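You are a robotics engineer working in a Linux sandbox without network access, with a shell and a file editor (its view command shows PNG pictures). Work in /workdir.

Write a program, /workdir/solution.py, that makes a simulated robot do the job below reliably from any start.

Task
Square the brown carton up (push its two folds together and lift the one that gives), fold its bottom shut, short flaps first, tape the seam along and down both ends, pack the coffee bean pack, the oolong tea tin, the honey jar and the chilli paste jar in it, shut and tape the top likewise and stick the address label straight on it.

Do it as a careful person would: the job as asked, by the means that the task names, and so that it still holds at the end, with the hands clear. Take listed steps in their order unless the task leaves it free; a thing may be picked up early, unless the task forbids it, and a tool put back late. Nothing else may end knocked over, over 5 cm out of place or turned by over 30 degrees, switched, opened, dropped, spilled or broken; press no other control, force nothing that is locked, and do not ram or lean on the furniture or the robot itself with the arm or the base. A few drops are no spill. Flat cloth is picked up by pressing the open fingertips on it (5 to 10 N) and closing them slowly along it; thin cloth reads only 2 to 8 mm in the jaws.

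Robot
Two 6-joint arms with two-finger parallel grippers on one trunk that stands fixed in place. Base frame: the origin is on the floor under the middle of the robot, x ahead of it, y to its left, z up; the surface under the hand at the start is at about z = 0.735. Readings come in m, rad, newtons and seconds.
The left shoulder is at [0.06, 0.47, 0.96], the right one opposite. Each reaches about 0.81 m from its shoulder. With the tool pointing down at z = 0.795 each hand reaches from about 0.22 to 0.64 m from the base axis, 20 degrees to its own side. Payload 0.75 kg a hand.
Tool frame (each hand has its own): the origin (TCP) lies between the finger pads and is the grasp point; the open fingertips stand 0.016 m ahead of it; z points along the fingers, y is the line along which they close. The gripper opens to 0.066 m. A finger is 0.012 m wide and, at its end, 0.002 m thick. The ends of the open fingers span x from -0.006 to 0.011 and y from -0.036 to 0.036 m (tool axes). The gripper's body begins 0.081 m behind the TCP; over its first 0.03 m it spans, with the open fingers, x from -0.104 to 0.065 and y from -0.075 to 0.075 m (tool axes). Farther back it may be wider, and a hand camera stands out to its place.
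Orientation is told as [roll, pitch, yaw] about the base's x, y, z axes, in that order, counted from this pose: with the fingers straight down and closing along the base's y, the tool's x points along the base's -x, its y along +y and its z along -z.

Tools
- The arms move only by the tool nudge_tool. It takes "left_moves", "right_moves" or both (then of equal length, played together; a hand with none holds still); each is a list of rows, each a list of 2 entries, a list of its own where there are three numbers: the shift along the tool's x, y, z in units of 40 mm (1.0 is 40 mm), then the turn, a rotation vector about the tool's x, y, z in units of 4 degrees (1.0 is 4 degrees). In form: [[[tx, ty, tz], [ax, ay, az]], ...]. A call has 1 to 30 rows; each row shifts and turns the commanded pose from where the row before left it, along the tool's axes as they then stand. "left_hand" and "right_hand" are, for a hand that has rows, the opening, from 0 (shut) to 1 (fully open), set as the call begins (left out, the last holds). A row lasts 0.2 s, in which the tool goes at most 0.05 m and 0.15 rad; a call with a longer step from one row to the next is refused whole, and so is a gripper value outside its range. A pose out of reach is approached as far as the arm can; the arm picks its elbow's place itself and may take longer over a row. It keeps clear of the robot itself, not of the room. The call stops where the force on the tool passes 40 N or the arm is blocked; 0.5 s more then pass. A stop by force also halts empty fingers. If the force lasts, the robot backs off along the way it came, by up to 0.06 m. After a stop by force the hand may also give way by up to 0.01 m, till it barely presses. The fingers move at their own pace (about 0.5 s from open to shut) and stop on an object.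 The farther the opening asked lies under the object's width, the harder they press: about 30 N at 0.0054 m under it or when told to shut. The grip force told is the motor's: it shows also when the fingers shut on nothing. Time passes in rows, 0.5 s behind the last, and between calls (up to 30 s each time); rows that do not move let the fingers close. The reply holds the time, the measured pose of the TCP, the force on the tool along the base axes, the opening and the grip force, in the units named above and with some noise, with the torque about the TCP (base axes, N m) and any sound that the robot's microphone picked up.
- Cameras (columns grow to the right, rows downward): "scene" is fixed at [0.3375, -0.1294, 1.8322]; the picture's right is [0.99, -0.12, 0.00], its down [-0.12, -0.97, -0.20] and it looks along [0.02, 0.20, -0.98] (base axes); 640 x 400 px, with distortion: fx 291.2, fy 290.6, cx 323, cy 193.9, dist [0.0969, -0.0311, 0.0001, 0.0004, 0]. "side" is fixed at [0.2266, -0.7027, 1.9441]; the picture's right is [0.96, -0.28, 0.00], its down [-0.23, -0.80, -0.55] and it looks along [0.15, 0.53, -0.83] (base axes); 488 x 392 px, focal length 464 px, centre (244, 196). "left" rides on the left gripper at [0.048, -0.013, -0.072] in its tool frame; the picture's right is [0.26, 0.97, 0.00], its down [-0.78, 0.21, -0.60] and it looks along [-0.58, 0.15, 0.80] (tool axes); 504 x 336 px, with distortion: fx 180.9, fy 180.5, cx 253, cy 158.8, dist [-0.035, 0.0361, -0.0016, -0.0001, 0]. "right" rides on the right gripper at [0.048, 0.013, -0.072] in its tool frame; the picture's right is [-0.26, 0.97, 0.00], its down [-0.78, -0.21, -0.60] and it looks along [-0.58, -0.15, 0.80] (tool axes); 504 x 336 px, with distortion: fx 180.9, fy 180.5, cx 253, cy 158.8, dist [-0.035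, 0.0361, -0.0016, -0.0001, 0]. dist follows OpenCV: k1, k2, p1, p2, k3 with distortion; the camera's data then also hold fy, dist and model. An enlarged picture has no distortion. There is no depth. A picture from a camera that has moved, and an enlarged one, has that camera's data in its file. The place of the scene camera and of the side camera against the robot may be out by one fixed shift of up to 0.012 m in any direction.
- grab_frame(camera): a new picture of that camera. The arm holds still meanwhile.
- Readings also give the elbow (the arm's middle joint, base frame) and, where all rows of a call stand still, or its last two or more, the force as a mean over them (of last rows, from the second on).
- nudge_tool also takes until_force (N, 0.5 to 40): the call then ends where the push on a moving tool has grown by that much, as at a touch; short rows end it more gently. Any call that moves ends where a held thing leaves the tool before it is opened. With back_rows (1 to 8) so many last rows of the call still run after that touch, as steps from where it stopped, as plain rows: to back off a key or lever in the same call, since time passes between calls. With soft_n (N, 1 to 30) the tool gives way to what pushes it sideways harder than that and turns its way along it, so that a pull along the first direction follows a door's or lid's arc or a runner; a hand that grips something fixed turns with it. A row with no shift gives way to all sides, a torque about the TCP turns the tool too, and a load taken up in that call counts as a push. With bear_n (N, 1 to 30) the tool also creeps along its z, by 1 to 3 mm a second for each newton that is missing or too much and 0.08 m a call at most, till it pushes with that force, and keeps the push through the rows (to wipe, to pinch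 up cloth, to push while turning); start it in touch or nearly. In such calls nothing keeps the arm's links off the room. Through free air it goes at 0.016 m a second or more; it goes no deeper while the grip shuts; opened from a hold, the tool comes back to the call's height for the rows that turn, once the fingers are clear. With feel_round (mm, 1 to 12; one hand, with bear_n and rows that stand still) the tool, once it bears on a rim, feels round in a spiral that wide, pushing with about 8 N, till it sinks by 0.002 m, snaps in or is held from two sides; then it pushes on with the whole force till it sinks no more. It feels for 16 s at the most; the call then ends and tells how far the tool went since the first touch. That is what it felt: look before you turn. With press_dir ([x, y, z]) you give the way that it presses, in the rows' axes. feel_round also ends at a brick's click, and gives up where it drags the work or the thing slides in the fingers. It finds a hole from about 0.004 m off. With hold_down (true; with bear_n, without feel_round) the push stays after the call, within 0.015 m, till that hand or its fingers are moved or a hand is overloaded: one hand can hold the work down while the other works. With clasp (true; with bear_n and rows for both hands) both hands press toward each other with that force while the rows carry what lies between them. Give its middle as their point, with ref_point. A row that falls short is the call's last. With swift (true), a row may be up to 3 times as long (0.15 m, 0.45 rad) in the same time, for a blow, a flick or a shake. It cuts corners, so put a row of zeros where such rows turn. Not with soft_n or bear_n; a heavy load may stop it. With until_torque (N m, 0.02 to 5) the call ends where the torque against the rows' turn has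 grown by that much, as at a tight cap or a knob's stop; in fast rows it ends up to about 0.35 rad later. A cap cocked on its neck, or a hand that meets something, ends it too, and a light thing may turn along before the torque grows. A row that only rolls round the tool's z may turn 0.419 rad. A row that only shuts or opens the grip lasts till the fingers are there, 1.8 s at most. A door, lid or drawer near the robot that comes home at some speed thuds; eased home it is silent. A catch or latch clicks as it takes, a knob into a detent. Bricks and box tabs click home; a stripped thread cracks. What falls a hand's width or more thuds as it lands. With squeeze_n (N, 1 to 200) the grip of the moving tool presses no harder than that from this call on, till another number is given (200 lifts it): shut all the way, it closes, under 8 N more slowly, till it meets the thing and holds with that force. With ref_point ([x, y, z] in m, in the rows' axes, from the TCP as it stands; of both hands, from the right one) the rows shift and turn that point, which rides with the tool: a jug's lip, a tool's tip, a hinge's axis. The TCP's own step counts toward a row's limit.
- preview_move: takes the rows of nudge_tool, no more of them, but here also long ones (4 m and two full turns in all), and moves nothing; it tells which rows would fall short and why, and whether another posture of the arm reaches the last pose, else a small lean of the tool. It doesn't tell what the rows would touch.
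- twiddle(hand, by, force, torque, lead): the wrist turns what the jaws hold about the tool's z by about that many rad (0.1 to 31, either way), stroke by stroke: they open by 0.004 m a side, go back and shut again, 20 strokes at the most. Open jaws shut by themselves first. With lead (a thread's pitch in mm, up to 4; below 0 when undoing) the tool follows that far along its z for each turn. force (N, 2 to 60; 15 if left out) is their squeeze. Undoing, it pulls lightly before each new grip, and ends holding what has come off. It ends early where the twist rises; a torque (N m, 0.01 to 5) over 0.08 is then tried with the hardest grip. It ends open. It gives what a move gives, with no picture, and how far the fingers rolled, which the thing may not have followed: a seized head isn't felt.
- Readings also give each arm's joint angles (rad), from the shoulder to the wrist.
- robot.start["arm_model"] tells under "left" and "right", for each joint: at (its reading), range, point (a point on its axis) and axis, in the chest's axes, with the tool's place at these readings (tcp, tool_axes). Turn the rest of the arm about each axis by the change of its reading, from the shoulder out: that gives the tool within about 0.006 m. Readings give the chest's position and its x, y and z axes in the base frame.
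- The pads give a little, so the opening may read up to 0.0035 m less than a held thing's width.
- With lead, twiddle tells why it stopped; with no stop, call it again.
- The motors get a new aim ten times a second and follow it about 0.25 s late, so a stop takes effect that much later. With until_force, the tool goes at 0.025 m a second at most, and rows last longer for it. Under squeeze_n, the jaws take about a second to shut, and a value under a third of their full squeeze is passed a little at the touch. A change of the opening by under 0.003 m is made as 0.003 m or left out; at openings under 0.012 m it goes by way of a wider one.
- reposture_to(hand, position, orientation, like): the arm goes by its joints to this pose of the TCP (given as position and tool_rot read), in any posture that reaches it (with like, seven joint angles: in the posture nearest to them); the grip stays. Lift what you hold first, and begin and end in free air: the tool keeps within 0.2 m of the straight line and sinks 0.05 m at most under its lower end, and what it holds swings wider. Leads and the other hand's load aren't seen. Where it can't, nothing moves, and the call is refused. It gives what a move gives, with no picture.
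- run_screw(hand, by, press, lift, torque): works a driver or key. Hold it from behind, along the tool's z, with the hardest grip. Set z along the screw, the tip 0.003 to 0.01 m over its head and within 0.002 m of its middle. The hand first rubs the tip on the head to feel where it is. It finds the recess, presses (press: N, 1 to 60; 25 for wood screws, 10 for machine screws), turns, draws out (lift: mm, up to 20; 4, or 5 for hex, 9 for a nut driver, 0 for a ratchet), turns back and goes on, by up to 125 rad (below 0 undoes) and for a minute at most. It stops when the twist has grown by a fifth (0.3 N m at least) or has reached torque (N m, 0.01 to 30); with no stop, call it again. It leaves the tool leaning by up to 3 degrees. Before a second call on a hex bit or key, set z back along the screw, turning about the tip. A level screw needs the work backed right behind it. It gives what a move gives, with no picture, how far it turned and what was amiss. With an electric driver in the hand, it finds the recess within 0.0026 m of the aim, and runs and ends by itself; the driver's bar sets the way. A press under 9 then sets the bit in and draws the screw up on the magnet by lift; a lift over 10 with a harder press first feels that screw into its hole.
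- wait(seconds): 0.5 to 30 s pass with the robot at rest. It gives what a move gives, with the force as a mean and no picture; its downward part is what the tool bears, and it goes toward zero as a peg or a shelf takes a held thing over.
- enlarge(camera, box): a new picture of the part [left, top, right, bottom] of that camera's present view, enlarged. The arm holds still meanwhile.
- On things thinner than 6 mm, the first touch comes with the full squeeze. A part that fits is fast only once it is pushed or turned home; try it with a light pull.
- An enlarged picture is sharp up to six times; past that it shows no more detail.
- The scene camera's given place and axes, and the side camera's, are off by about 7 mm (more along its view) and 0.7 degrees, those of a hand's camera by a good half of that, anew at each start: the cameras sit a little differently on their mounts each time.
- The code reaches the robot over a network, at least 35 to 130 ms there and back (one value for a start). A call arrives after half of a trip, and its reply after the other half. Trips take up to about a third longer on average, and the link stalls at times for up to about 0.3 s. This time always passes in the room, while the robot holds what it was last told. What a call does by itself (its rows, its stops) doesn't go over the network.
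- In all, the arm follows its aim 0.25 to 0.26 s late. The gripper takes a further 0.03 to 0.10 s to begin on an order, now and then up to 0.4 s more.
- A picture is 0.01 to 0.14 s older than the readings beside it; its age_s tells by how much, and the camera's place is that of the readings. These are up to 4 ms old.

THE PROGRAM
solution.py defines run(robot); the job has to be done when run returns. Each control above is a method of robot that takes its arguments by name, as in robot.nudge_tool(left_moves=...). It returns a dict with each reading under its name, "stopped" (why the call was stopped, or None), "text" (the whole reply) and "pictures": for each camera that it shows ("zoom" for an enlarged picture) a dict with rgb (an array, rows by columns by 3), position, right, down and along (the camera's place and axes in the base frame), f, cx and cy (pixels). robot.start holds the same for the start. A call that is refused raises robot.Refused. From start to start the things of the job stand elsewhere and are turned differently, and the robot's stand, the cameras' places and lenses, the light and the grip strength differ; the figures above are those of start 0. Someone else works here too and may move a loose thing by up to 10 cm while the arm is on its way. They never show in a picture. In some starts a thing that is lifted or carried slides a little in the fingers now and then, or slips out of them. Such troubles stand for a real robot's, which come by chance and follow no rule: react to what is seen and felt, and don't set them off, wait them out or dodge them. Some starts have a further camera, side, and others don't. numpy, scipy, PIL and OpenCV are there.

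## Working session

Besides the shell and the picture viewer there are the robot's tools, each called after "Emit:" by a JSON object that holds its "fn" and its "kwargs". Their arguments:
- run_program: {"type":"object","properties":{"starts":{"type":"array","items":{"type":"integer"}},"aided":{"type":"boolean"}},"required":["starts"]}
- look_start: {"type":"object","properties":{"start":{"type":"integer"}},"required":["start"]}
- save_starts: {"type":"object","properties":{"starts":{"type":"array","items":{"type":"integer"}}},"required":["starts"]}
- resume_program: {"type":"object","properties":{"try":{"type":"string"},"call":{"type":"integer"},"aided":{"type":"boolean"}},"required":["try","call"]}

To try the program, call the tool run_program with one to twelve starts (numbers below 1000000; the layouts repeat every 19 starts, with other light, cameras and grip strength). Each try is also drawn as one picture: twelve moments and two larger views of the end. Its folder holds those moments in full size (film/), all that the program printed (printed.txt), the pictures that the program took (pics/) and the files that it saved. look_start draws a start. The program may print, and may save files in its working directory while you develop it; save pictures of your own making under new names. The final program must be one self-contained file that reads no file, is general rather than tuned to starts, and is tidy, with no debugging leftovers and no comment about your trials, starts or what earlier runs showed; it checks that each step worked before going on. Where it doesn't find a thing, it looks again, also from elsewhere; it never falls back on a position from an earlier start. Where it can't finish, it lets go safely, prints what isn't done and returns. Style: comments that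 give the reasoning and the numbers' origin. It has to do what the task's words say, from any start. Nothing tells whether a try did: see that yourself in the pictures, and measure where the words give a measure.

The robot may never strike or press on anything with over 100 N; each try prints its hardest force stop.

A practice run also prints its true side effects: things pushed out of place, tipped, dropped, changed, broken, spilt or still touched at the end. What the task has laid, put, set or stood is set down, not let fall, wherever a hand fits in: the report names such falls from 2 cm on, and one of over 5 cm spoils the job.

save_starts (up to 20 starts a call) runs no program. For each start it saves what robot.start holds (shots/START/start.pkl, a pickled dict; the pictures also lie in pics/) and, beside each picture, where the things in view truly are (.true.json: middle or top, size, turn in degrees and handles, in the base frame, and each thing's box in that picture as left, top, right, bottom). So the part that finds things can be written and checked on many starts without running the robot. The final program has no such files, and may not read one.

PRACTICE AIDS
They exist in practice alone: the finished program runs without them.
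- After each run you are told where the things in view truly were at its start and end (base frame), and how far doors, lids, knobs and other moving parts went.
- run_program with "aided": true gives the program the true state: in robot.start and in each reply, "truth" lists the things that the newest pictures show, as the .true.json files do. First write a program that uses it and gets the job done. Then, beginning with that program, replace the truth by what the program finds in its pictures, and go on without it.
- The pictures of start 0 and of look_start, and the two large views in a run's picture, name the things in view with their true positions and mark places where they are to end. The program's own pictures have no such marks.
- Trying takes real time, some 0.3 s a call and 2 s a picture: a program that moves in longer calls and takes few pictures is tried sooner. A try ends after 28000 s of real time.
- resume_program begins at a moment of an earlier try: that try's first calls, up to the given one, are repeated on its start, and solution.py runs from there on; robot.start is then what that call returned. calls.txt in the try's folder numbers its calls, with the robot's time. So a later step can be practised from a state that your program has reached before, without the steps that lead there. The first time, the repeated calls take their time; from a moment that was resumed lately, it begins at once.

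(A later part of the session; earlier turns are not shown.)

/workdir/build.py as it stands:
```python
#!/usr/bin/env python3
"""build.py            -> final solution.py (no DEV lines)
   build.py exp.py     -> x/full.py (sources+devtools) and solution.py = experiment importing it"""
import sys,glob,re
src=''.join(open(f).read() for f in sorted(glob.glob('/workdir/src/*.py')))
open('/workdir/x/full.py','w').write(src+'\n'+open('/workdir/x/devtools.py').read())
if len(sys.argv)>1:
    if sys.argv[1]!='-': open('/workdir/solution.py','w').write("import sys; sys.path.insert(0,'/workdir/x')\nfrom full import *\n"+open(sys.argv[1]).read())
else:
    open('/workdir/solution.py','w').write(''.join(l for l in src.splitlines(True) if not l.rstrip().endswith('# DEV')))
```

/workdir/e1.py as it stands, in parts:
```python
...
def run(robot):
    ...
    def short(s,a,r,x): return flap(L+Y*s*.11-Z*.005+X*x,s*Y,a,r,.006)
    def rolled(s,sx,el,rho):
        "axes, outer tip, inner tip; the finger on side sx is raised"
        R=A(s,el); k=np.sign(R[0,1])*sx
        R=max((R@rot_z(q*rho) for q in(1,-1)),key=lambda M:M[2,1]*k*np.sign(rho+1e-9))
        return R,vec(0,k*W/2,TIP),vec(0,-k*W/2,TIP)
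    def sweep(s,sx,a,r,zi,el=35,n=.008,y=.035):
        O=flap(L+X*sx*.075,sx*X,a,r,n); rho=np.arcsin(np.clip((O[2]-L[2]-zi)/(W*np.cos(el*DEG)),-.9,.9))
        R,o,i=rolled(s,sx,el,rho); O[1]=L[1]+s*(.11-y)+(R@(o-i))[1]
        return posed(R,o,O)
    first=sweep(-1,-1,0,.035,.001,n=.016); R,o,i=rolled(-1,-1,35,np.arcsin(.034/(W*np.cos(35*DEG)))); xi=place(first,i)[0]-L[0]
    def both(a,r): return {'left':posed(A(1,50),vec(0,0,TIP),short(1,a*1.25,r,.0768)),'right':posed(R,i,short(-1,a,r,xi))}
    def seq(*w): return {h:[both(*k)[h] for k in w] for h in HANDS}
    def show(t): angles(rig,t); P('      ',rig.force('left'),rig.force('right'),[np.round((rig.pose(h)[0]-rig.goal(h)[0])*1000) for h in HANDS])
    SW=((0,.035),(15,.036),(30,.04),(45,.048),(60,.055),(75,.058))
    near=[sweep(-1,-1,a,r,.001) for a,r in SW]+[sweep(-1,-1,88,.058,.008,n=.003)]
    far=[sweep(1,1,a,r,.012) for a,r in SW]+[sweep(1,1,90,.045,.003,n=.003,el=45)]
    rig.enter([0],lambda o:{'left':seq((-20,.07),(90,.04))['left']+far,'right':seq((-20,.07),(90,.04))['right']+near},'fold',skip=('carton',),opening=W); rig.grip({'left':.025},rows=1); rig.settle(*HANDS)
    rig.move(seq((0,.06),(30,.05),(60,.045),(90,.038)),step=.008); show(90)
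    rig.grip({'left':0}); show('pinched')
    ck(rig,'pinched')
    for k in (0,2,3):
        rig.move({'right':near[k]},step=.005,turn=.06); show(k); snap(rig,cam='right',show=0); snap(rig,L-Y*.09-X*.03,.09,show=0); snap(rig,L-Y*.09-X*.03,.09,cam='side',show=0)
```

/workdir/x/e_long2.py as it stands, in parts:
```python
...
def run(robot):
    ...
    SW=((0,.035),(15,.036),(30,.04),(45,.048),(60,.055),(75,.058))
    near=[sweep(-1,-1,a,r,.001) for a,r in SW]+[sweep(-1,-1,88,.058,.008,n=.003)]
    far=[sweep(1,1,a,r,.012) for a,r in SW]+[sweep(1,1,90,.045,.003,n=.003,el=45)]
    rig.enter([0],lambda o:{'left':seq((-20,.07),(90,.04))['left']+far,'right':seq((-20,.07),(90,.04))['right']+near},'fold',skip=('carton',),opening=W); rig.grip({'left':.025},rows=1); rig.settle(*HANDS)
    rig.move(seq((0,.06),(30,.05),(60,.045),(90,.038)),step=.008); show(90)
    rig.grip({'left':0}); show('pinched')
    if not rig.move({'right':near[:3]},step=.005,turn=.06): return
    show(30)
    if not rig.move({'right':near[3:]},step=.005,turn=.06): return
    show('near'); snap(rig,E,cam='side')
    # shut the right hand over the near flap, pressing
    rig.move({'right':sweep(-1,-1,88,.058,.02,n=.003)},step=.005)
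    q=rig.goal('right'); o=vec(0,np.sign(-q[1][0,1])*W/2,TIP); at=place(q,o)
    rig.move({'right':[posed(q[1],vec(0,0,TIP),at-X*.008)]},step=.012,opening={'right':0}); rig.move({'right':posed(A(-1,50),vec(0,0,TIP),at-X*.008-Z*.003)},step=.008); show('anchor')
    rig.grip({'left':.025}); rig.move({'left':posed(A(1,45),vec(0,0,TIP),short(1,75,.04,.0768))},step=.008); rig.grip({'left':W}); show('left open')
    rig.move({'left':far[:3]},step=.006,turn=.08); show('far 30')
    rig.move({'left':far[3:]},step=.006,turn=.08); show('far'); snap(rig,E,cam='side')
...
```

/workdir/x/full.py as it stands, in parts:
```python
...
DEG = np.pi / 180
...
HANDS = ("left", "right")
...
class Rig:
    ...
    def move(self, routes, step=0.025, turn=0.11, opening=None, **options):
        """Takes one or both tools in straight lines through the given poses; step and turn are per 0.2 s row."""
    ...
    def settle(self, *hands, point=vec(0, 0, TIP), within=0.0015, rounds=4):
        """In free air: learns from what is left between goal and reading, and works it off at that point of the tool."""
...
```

Emit:
{"fn": "resume_program", "kwargs": {"try": "038_start7", "call": 84, "aided": true}}

```text
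start 7: the program ran to its end; ended at 135 s after 22 calls; force stops 0; side effects: pc carton back is still touched; pc carton back bottom is still touched; pc carton right bottom is still touched; pc carton front bottom is still touched; pc carton left bottom is still touched; picture: runs/048_start7/film.png
truly, at the start (base frame, m): brown carton middle [0.361, 0.13, 0.737], turned -91.0 degrees; coffee bean pack middle [0.369, 0.528, 0.779], turned -28.0 degrees; brown carton inside top [0.316, 0.131, 0.813], turned -91.0 degrees; oolong tea tin middle [0.449, 0.486, 0.776], turned -28.0 degrees; honey jar middle [0.327, 0.449, 0.771], turned -28.0 degrees; chilli paste jar middle [0.406, 0.406, 0.765], turned -28.0 degrees; address label middle [0.394, -0.356, 0.81], turned -90.0 degrees; label feeder middle [0.42, -0.356, 0.772], turned -90.0 degrees; red tape gun middle [0.419, -0.195, 0.764], turned 4.0 degrees; flat produce tray middle [0.388, 0.467, 0.742], turned -28.0 degrees; brown carton left bottom flap middle [0.276, 0.166, 0.743], turned to 0.0 degrees (shut 90.0, open 0.0); brown carton left wall middle [0.361, 0.165, 0.743], turned to 2.0 degrees (shut 90.0, open 0.0); brown carton front bottom flap middle [0.272, 0.131, 0.737], turned to 0.0 degrees (shut 90.0, open 0.0)
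truly, at the end (base frame, m): brown carton middle [0.378, 0.044, 0.862], turned -86.0 degrees; coffee bean pack middle [0.369, 0.528, 0.779], turned -28.0 degrees; brown carton inside top [0.455, 0.049, 0.906], turned -86.0 degrees; oolong tea tin middle [0.449, 0.486, 0.776], turned -28.0 degrees; honey jar middle [0.327, 0.449, 0.771], turned -28.0 degrees; chilli paste jar middle [0.406, 0.406, 0.765], turned -28.0 degrees; address label middle [0.394, -0.356, 0.81], turned -90.0 degrees; brown carton right bottom flap middle [0.462, -0.027, 0.912], turned to 84.1 degrees (shut 90.0, open 0.0); brown carton front bottom flap middle [0.386, 0.045, 0.95], turned to 11.0 degrees (shut 90.0, open 0.0); brown carton left bottom flap middle [0.449, 0.12, 0.907], turned to 91.8 degrees (shut 90.0, open 0.0); brown carton back bottom flap middle [0.532, 0.048, 0.95], turned to -0.0 degrees (shut 90.0, open 0.0); brown carton back wall middle [0.532, 0.048, 0.861], turned to 92.6 degrees (shut 90.0, open 0.0); brown carton left wall middle [0.448, 0.158, 0.861], turned to 87.4 degrees (shut 90.0, open 0.0); brown carton right wall middle [0.463, -0.065, 0.861], turned to 87.4 degrees (shut 90.0, open 0.0); brown carton left top flap middle [0.448, 0.158, 0.776], turned to 0.0 degrees (shut 90.0, open 0.0); brown carton back top flap middle [0.528, 0.048, 0.773], turned to 5.5 degrees (shut 90.0, open 0.0)
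truly, parts that move: brown carton left bottom flap turns from 90 (shut) to 0 (open) degrees: 0 at the start, 0 to 96.9 on the way, 91.8 at the end; brown carton left wall turns from 90 (shut) to 0 (open) degrees: 2 at the start, 2 to 87.4 on the way, 87.4 at the end; brown carton front bottom flap turns from 90 (shut) to 0 (open) degrees: 0 at the start, 0 to 11 on the way, 11 at the end; brown carton right bottom flap turns from 90 (shut) to 0 (open) degrees: 52.1 at the start, 52.1 to 84.1 on the way, 84.1 at the end; brown carton right wall turns from 90 (shut) to 0 (open) degrees: 87.4 at the start, 87.4 to 87.4 on the way, 87.4 at the end; brown carton back bottom flap turns from 90 (shut) to 0 (open) degrees: 0.4 at the start, -0.4 to 0.4 on the way, -0 at the end; brown carton back wall turns from 90 (shut) to 0 (open) degrees: 92.6 at the start, 92.6 to 92.6 on the way, 92.6 at the end; brown carton right top flap turns from 90 (shut) to 0 (open) degrees: 0.2 at the start, 0.2 to 0.2 on the way, 0.2 at the end
```

```bash
cd /workdir && C=150 ./L 3 440
```

```text
/workdir/runs/048_start7
   CHOICE fold 1.0 0
   ANG 90 bbf=0 btf=1 bw=93 fbf=-0 lbf=97 ltf=0 lw=87 rbf=82 rw=87 [([0.374, 0.0458, 0.861], -88.4, 90)]
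       [ 0.  -0.8  4.6] [0.3 0.3 4.4] [array([ 2., -2.,  8.]), array([1., 2., 6.])]
   ANG pinched bbf=-0 btf=2 bw=93 fbf=-0 lbf=92 ltf=0 lw=87 rbf=83 rw=87 [([0.377, 0.0458, 0.861], -88.4, 90)]
       [0.3 0.2 9.6] [ 1.5 -0.5  4.1] [array([ 2., -2.,  7.]), array([1., 2., 5.])]
CK pinched 93
   ANG 0 bbf=-0 btf=2 bw=93 fbf=-0 lbf=92 ltf=0 lw=87 rbf=84 rw=87 [([0.377, 0.0458, 0.861], -88.4, 90)]
       [ 0.6 -0.8  9.5] [-2.9 -3.1  2.7] [array([ 2., -2.,  7.]), array([1., 1., 4.])]
   ANG 2 bbf=-0 btf=4 bw=93 fbf=7 lbf=92 ltf=0 lw=87 rbf=84 rw=87 [([0.383, 0.0469, 0.861], -87.4, 90)]
       [ 3.8 -0.2  8. ] [-6.9 -3.8  3.8] [array([7., 2., 7.]), array([-3.,  3.,  4.])]
   ANG 3 bbf=-0 btf=5 bw=93 fbf=11 lbf=92 ltf=0 lw=87 rbf=84 rw=87 [([0.388, 0.046, 0.862], -85.4, 90)]
       [6.9 0.8 5.1] [-10.1  -5.9   4.2] [array([10.,  6.,  7.]), array([-8.,  5.,  4.])]
```

View /workdir/v/m.png

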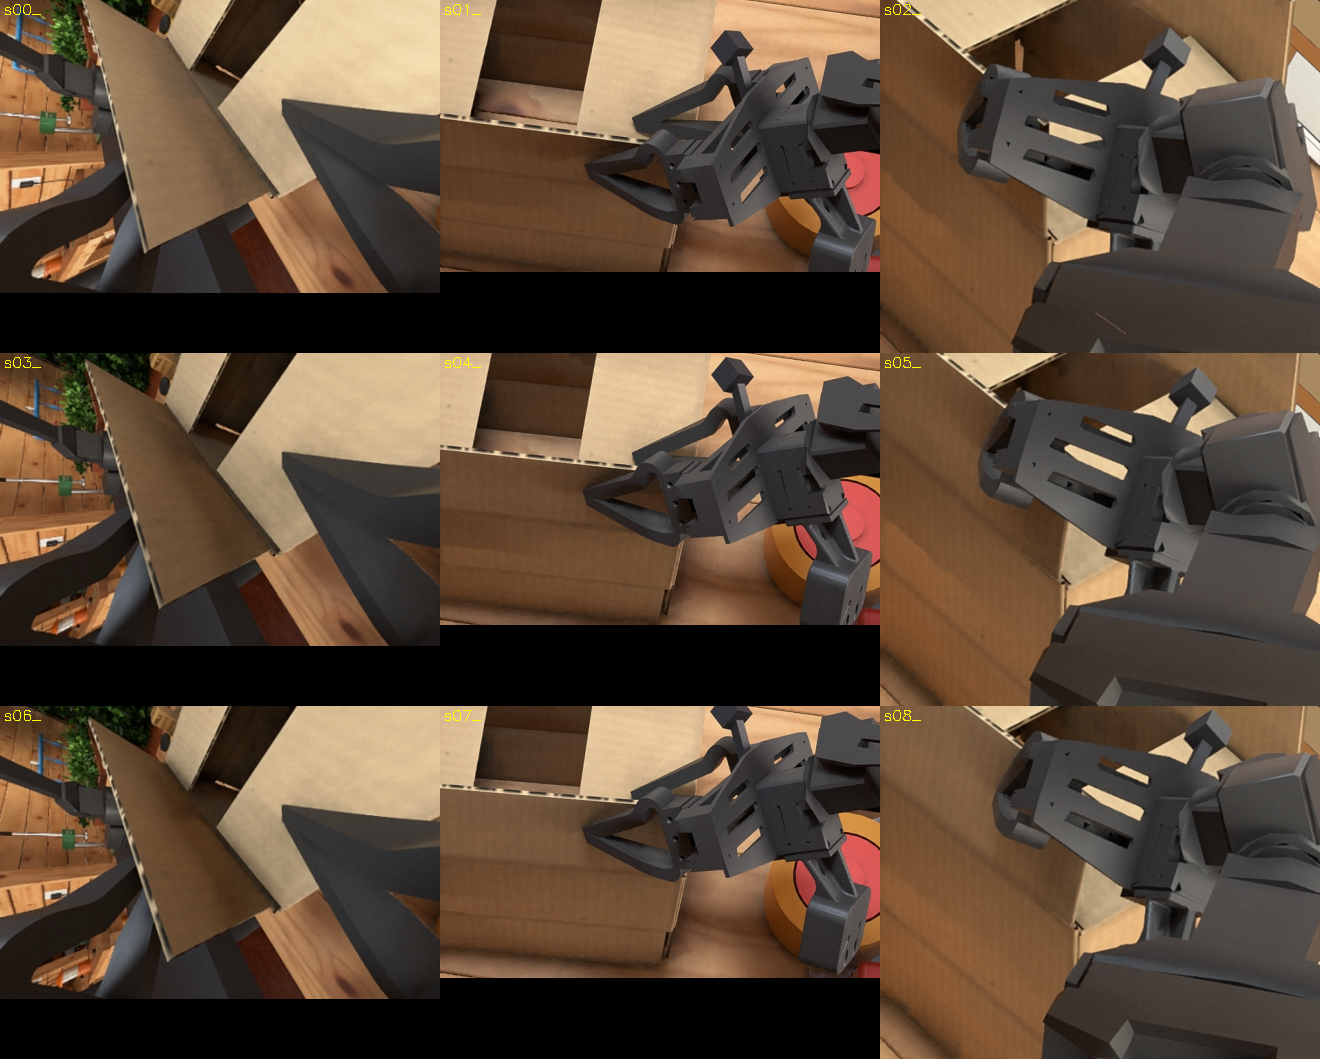

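```bash
cd /workdir && python3 - <<'EOF'
s=open('/workdir/x/e_long2.py').read()
s=s.replace("def sweep(s,sx,a,r,zi,el=35,","def sweep(s,sx,a,r,zi,el=42,")
s=s.replace("first=sweep(-1,-1,0,.035,.001,n=.016); R,o,i=rolled(-1,-1,35,np.arcsin(.034/(W*np.cos(35*DEG))))","first=sweep(-1,-1,0,.024,-.006,n=.016); R,o,i=rolled(-1,-1,42,np.arcsin(.03/(W*np.cos(42*DEG))))")
s=s.replace("short(-1,a,r,xi)","short(-1,a*1.12,r,xi)")
s=s.replace("SW=((0,.035),(15,.036),(30,.04),(45,.048),(60,.055),(75,.058))","SW=((0,.024),(15,.025),(30,.028),(45,.036),(60,.05),(75,.056))")
s=s.replace("near=[sweep(-1,-1,a,r,.001) for a,r in SW]","near=[sweep(-1,-1,a,r,-.006 if a<50 else .002) for a,r in SW]")
s=s.replace("far=[sweep(1,1,a,r,.012) for a,r in SW]","far=[sweep(1,1,a,r+.012*(a<50),.012) for a,r in SW]")
s=s.replace("(90,.038)),step=.008); show(90)","(90,.038)),step=.008); rig.settle(*HANDS,within=.002,rounds=2); show(90)")
s=s.replace("    if not rig.move({'right':near[3:]}","    if rig.robot.truth['front bottom flap']['now']<15 and not os.environ.get('DRY'): return\n    if not rig.move({'right':near[3:]}")
open('/workdir/e1.py','w').write(s)
EOF
./build.py e1.py && ./dry 7;  cat /tmp/dry/log.txt | grep CHOICE
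```

```text
dry ok, rows 99
   CHOICE fold 1.0 0
```

Emit:
{"fn": "resume_program", "kwargs": {"try": "038_start7", "call": 84, "aided": true}}

```text
start 7: the program ran to its end; ended at 134 s after 11 calls; force stops 0; side effects: pc carton back is still touched; pc carton right bottom is still touched; pc carton front bottom is still touched; pc carton left bottom is still touched; picture: runs/049_start7/film.png
truly, at the start (base frame, m): brown carton middle [0.361, 0.13, 0.737], turned -91.0 degrees; coffee bean pack middle [0.369, 0.528, 0.779], turned -28.0 degrees; brown carton inside top [0.316, 0.131, 0.813], turned -91.0 degrees; oolong tea tin middle [0.449, 0.486, 0.776], turned -28.0 degrees; honey jar middle [0.327, 0.449, 0.771], turned -28.0 degrees; chilli paste jar middle [0.406, 0.406, 0.765], turned -28.0 degrees; address label middle [0.394, -0.356, 0.81], turned -90.0 degrees; label feeder middle [0.42, -0.356, 0.772], turned -90.0 degrees; red tape gun middle [0.419, -0.195, 0.764], turned 4.0 degrees; flat produce tray middle [0.388, 0.467, 0.742], turned -28.0 degrees; brown carton left bottom flap middle [0.276, 0.166, 0.743], turned to 0.0 degrees (shut 90.0, open 0.0); brown carton left wall middle [0.361, 0.165, 0.743], turned to 2.0 degrees (shut 90.0, open 0.0); brown carton front bottom flap middle [0.272, 0.131, 0.737], turned to 0.0 degrees (shut 90.0, open 0.0)
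truly, at the end (base frame, m): brown carton middle [0.368, 0.044, 0.861], turned -89.0 degrees; coffee bean pack middle [0.369, 0.528, 0.779], turned -28.0 degrees; brown carton inside top [0.444, 0.046, 0.906], turned -89.0 degrees; oolong tea tin middle [0.449, 0.486, 0.776], turned -28.0 degrees; honey jar middle [0.327, 0.449, 0.771], turned -28.0 degrees; chilli paste jar middle [0.406, 0.406, 0.765], turned -28.0 degrees; address label middle [0.394, -0.356, 0.81], turned -90.0 degrees; brown carton right bottom flap middle [0.448, -0.032, 0.901], turned to 101.6 degrees (shut 90.0, open 0.0); brown carton front bottom flap middle [0.371, 0.044, 0.95], turned to 4.9 degrees (shut 90.0, open 0.0); brown carton left bottom flap middle [0.441, 0.118, 0.899], turned to 104.4 degrees (shut 90.0, open 0.0); brown carton back bottom flap middle [0.522, 0.041, 0.95], turned to -0.2 degrees (shut 90.0, open 0.0); brown carton left wall middle [0.442, 0.155, 0.861], turned to 87.4 degrees (shut 90.0, open 0.0); brown carton back wall middle [0.521, 0.041, 0.861], turned to 92.6 degrees (shut 90.0, open 0.0); brown carton right wall middle [0.447, -0.069, 0.861], turned to 87.4 degrees (shut 90.0, open 0.0); brown carton left top flap middle [0.442, 0.155, 0.777], turned to 0.0 degrees (shut 90.0, open 0.0); brown carton back top flap middle [0.52, 0.041, 0.773], turned to 2.4 degrees (shut 90.0, open 0.0)
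truly, parts that move: brown carton left bottom flap turns from 90 (shut) to 0 (open) degrees: 0 at the start, 0 to 108.2 on the way, 104.4 at the end; brown carton left wall turns from 90 (shut) to 0 (open) degrees: 2 at the start, 2 to 87.4 on the way, 87.4 at the end; brown carton front bottom flap turns from 90 (shut) to 0 (open) degrees: 0 at the start, -0.8 to 4.9 on the way, 4.9 at the end; brown carton right bottom flap turns from 90 (shut) to 0 (open) degrees: 52.1 at the start, 52.1 to 101.6 on the way, 101.6 at the end; brown carton right wall turns from 90 (shut) to 0 (open) degrees: 87.4 at the start, 87.4 to 87.4 on the way, 87.4 at the end; brown carton back bottom flap turns from 90 (shut) to 0 (open) degrees: 0.4 at the start, -0.2 to 0.4 on the way, -0.2 at the end; brown carton back wall turns from 90 (shut) to 0 (open) degrees: 92.6 at the start, 92.6 to 92.6 on the way, 92.6 at the end; brown carton right top flap turns from 90 (shut) to 0 (open) degrees: 0.2 at the start, 0.2 to 0.2 on the way, 0.2 at the end
```

```bash
cd /workdir && C=150 ./L 3 440
```

```text
/workdir/runs/049_start7
   CHOICE fold 1.0 0
   ANG 90 bbf=-0 btf=1 bw=93 fbf=-1 lbf=108 ltf=0 lw=87 rbf=98 rw=87 [([0.375, 0.0458, 0.861], -88.4, 90)]
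       [ 1.3 -0.9  5.1] [0.6 1.4 4.5] [array([0., 0., 1.]), array([0., 1., 2.])]
   ANG pinched bbf=-0 btf=1 bw=93 fbf=-1 lbf=104 ltf=0 lw=87 rbf=98 rw=87 [([0.375, 0.0458, 0.861], -88.4, 90)]
       [ 0.1 -0.1  9.9] [1.2 2.  4.2] [array([0., 0., 0.]), array([0., 1., 1.])]
   ANG 30 bbf=-0 btf=2 bw=93 fbf=5 lbf=104 ltf=0 lw=87 rbf=102 rw=87 [([0.378, 0.0459, 0.861], -88.4, 90)]
       [ 2.9 -3.2  5.5] [-7.3 -4.3  4.2] [array([2., 2., 0.]), array([-6.,  2., -1.])]
```

View /workdir/v/m.png

```text
The path /workdir/v/m.png does not exist. Please provide a valid path.
```

```bash
cd /workdir && ls && ls runs | tail -8 && wc -l src/* x/*.py
```

```text
L
build.py
dry
e1.py
mont.py
pics
runs
shots
solution.py
src
start0
v
x
042_start7
043_start7
044_start7
045_start7
046_start7
047_start7
048_start7
049_start7
   152 src/a_math.py
   330 src/b_rig.py
    54 x/cal1.py
    45 x/cal2.py
    45 x/cal2r.py
    45 x/cal2w.py
    43 x/cal3.py
    27 x/cal4.py
    27 x/cal5.py
    28 x/cal6.py
   136 x/dev.py
   131 x/devtools.py
    43 x/e_clasp.py
    22 x/e_gun.py
    38 x/e_long1.py
    41 x/e_long2.py
    16 x/e_overbend.py
    19 x/e_short.py
    38 x/e_square.py
    39 x/e_square2.py
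    35 x/e_stand.py
    30 x/e_t1.py
    10 x/fr.py
    13 x/fr2.py
    19 x/fr3.py
   614 x/full.py
    19 x/lib0.py
    12 x/plot.py
    13 x/rect.py
    23 x/t1.py
    16 x/t2.py
  2123 total
```

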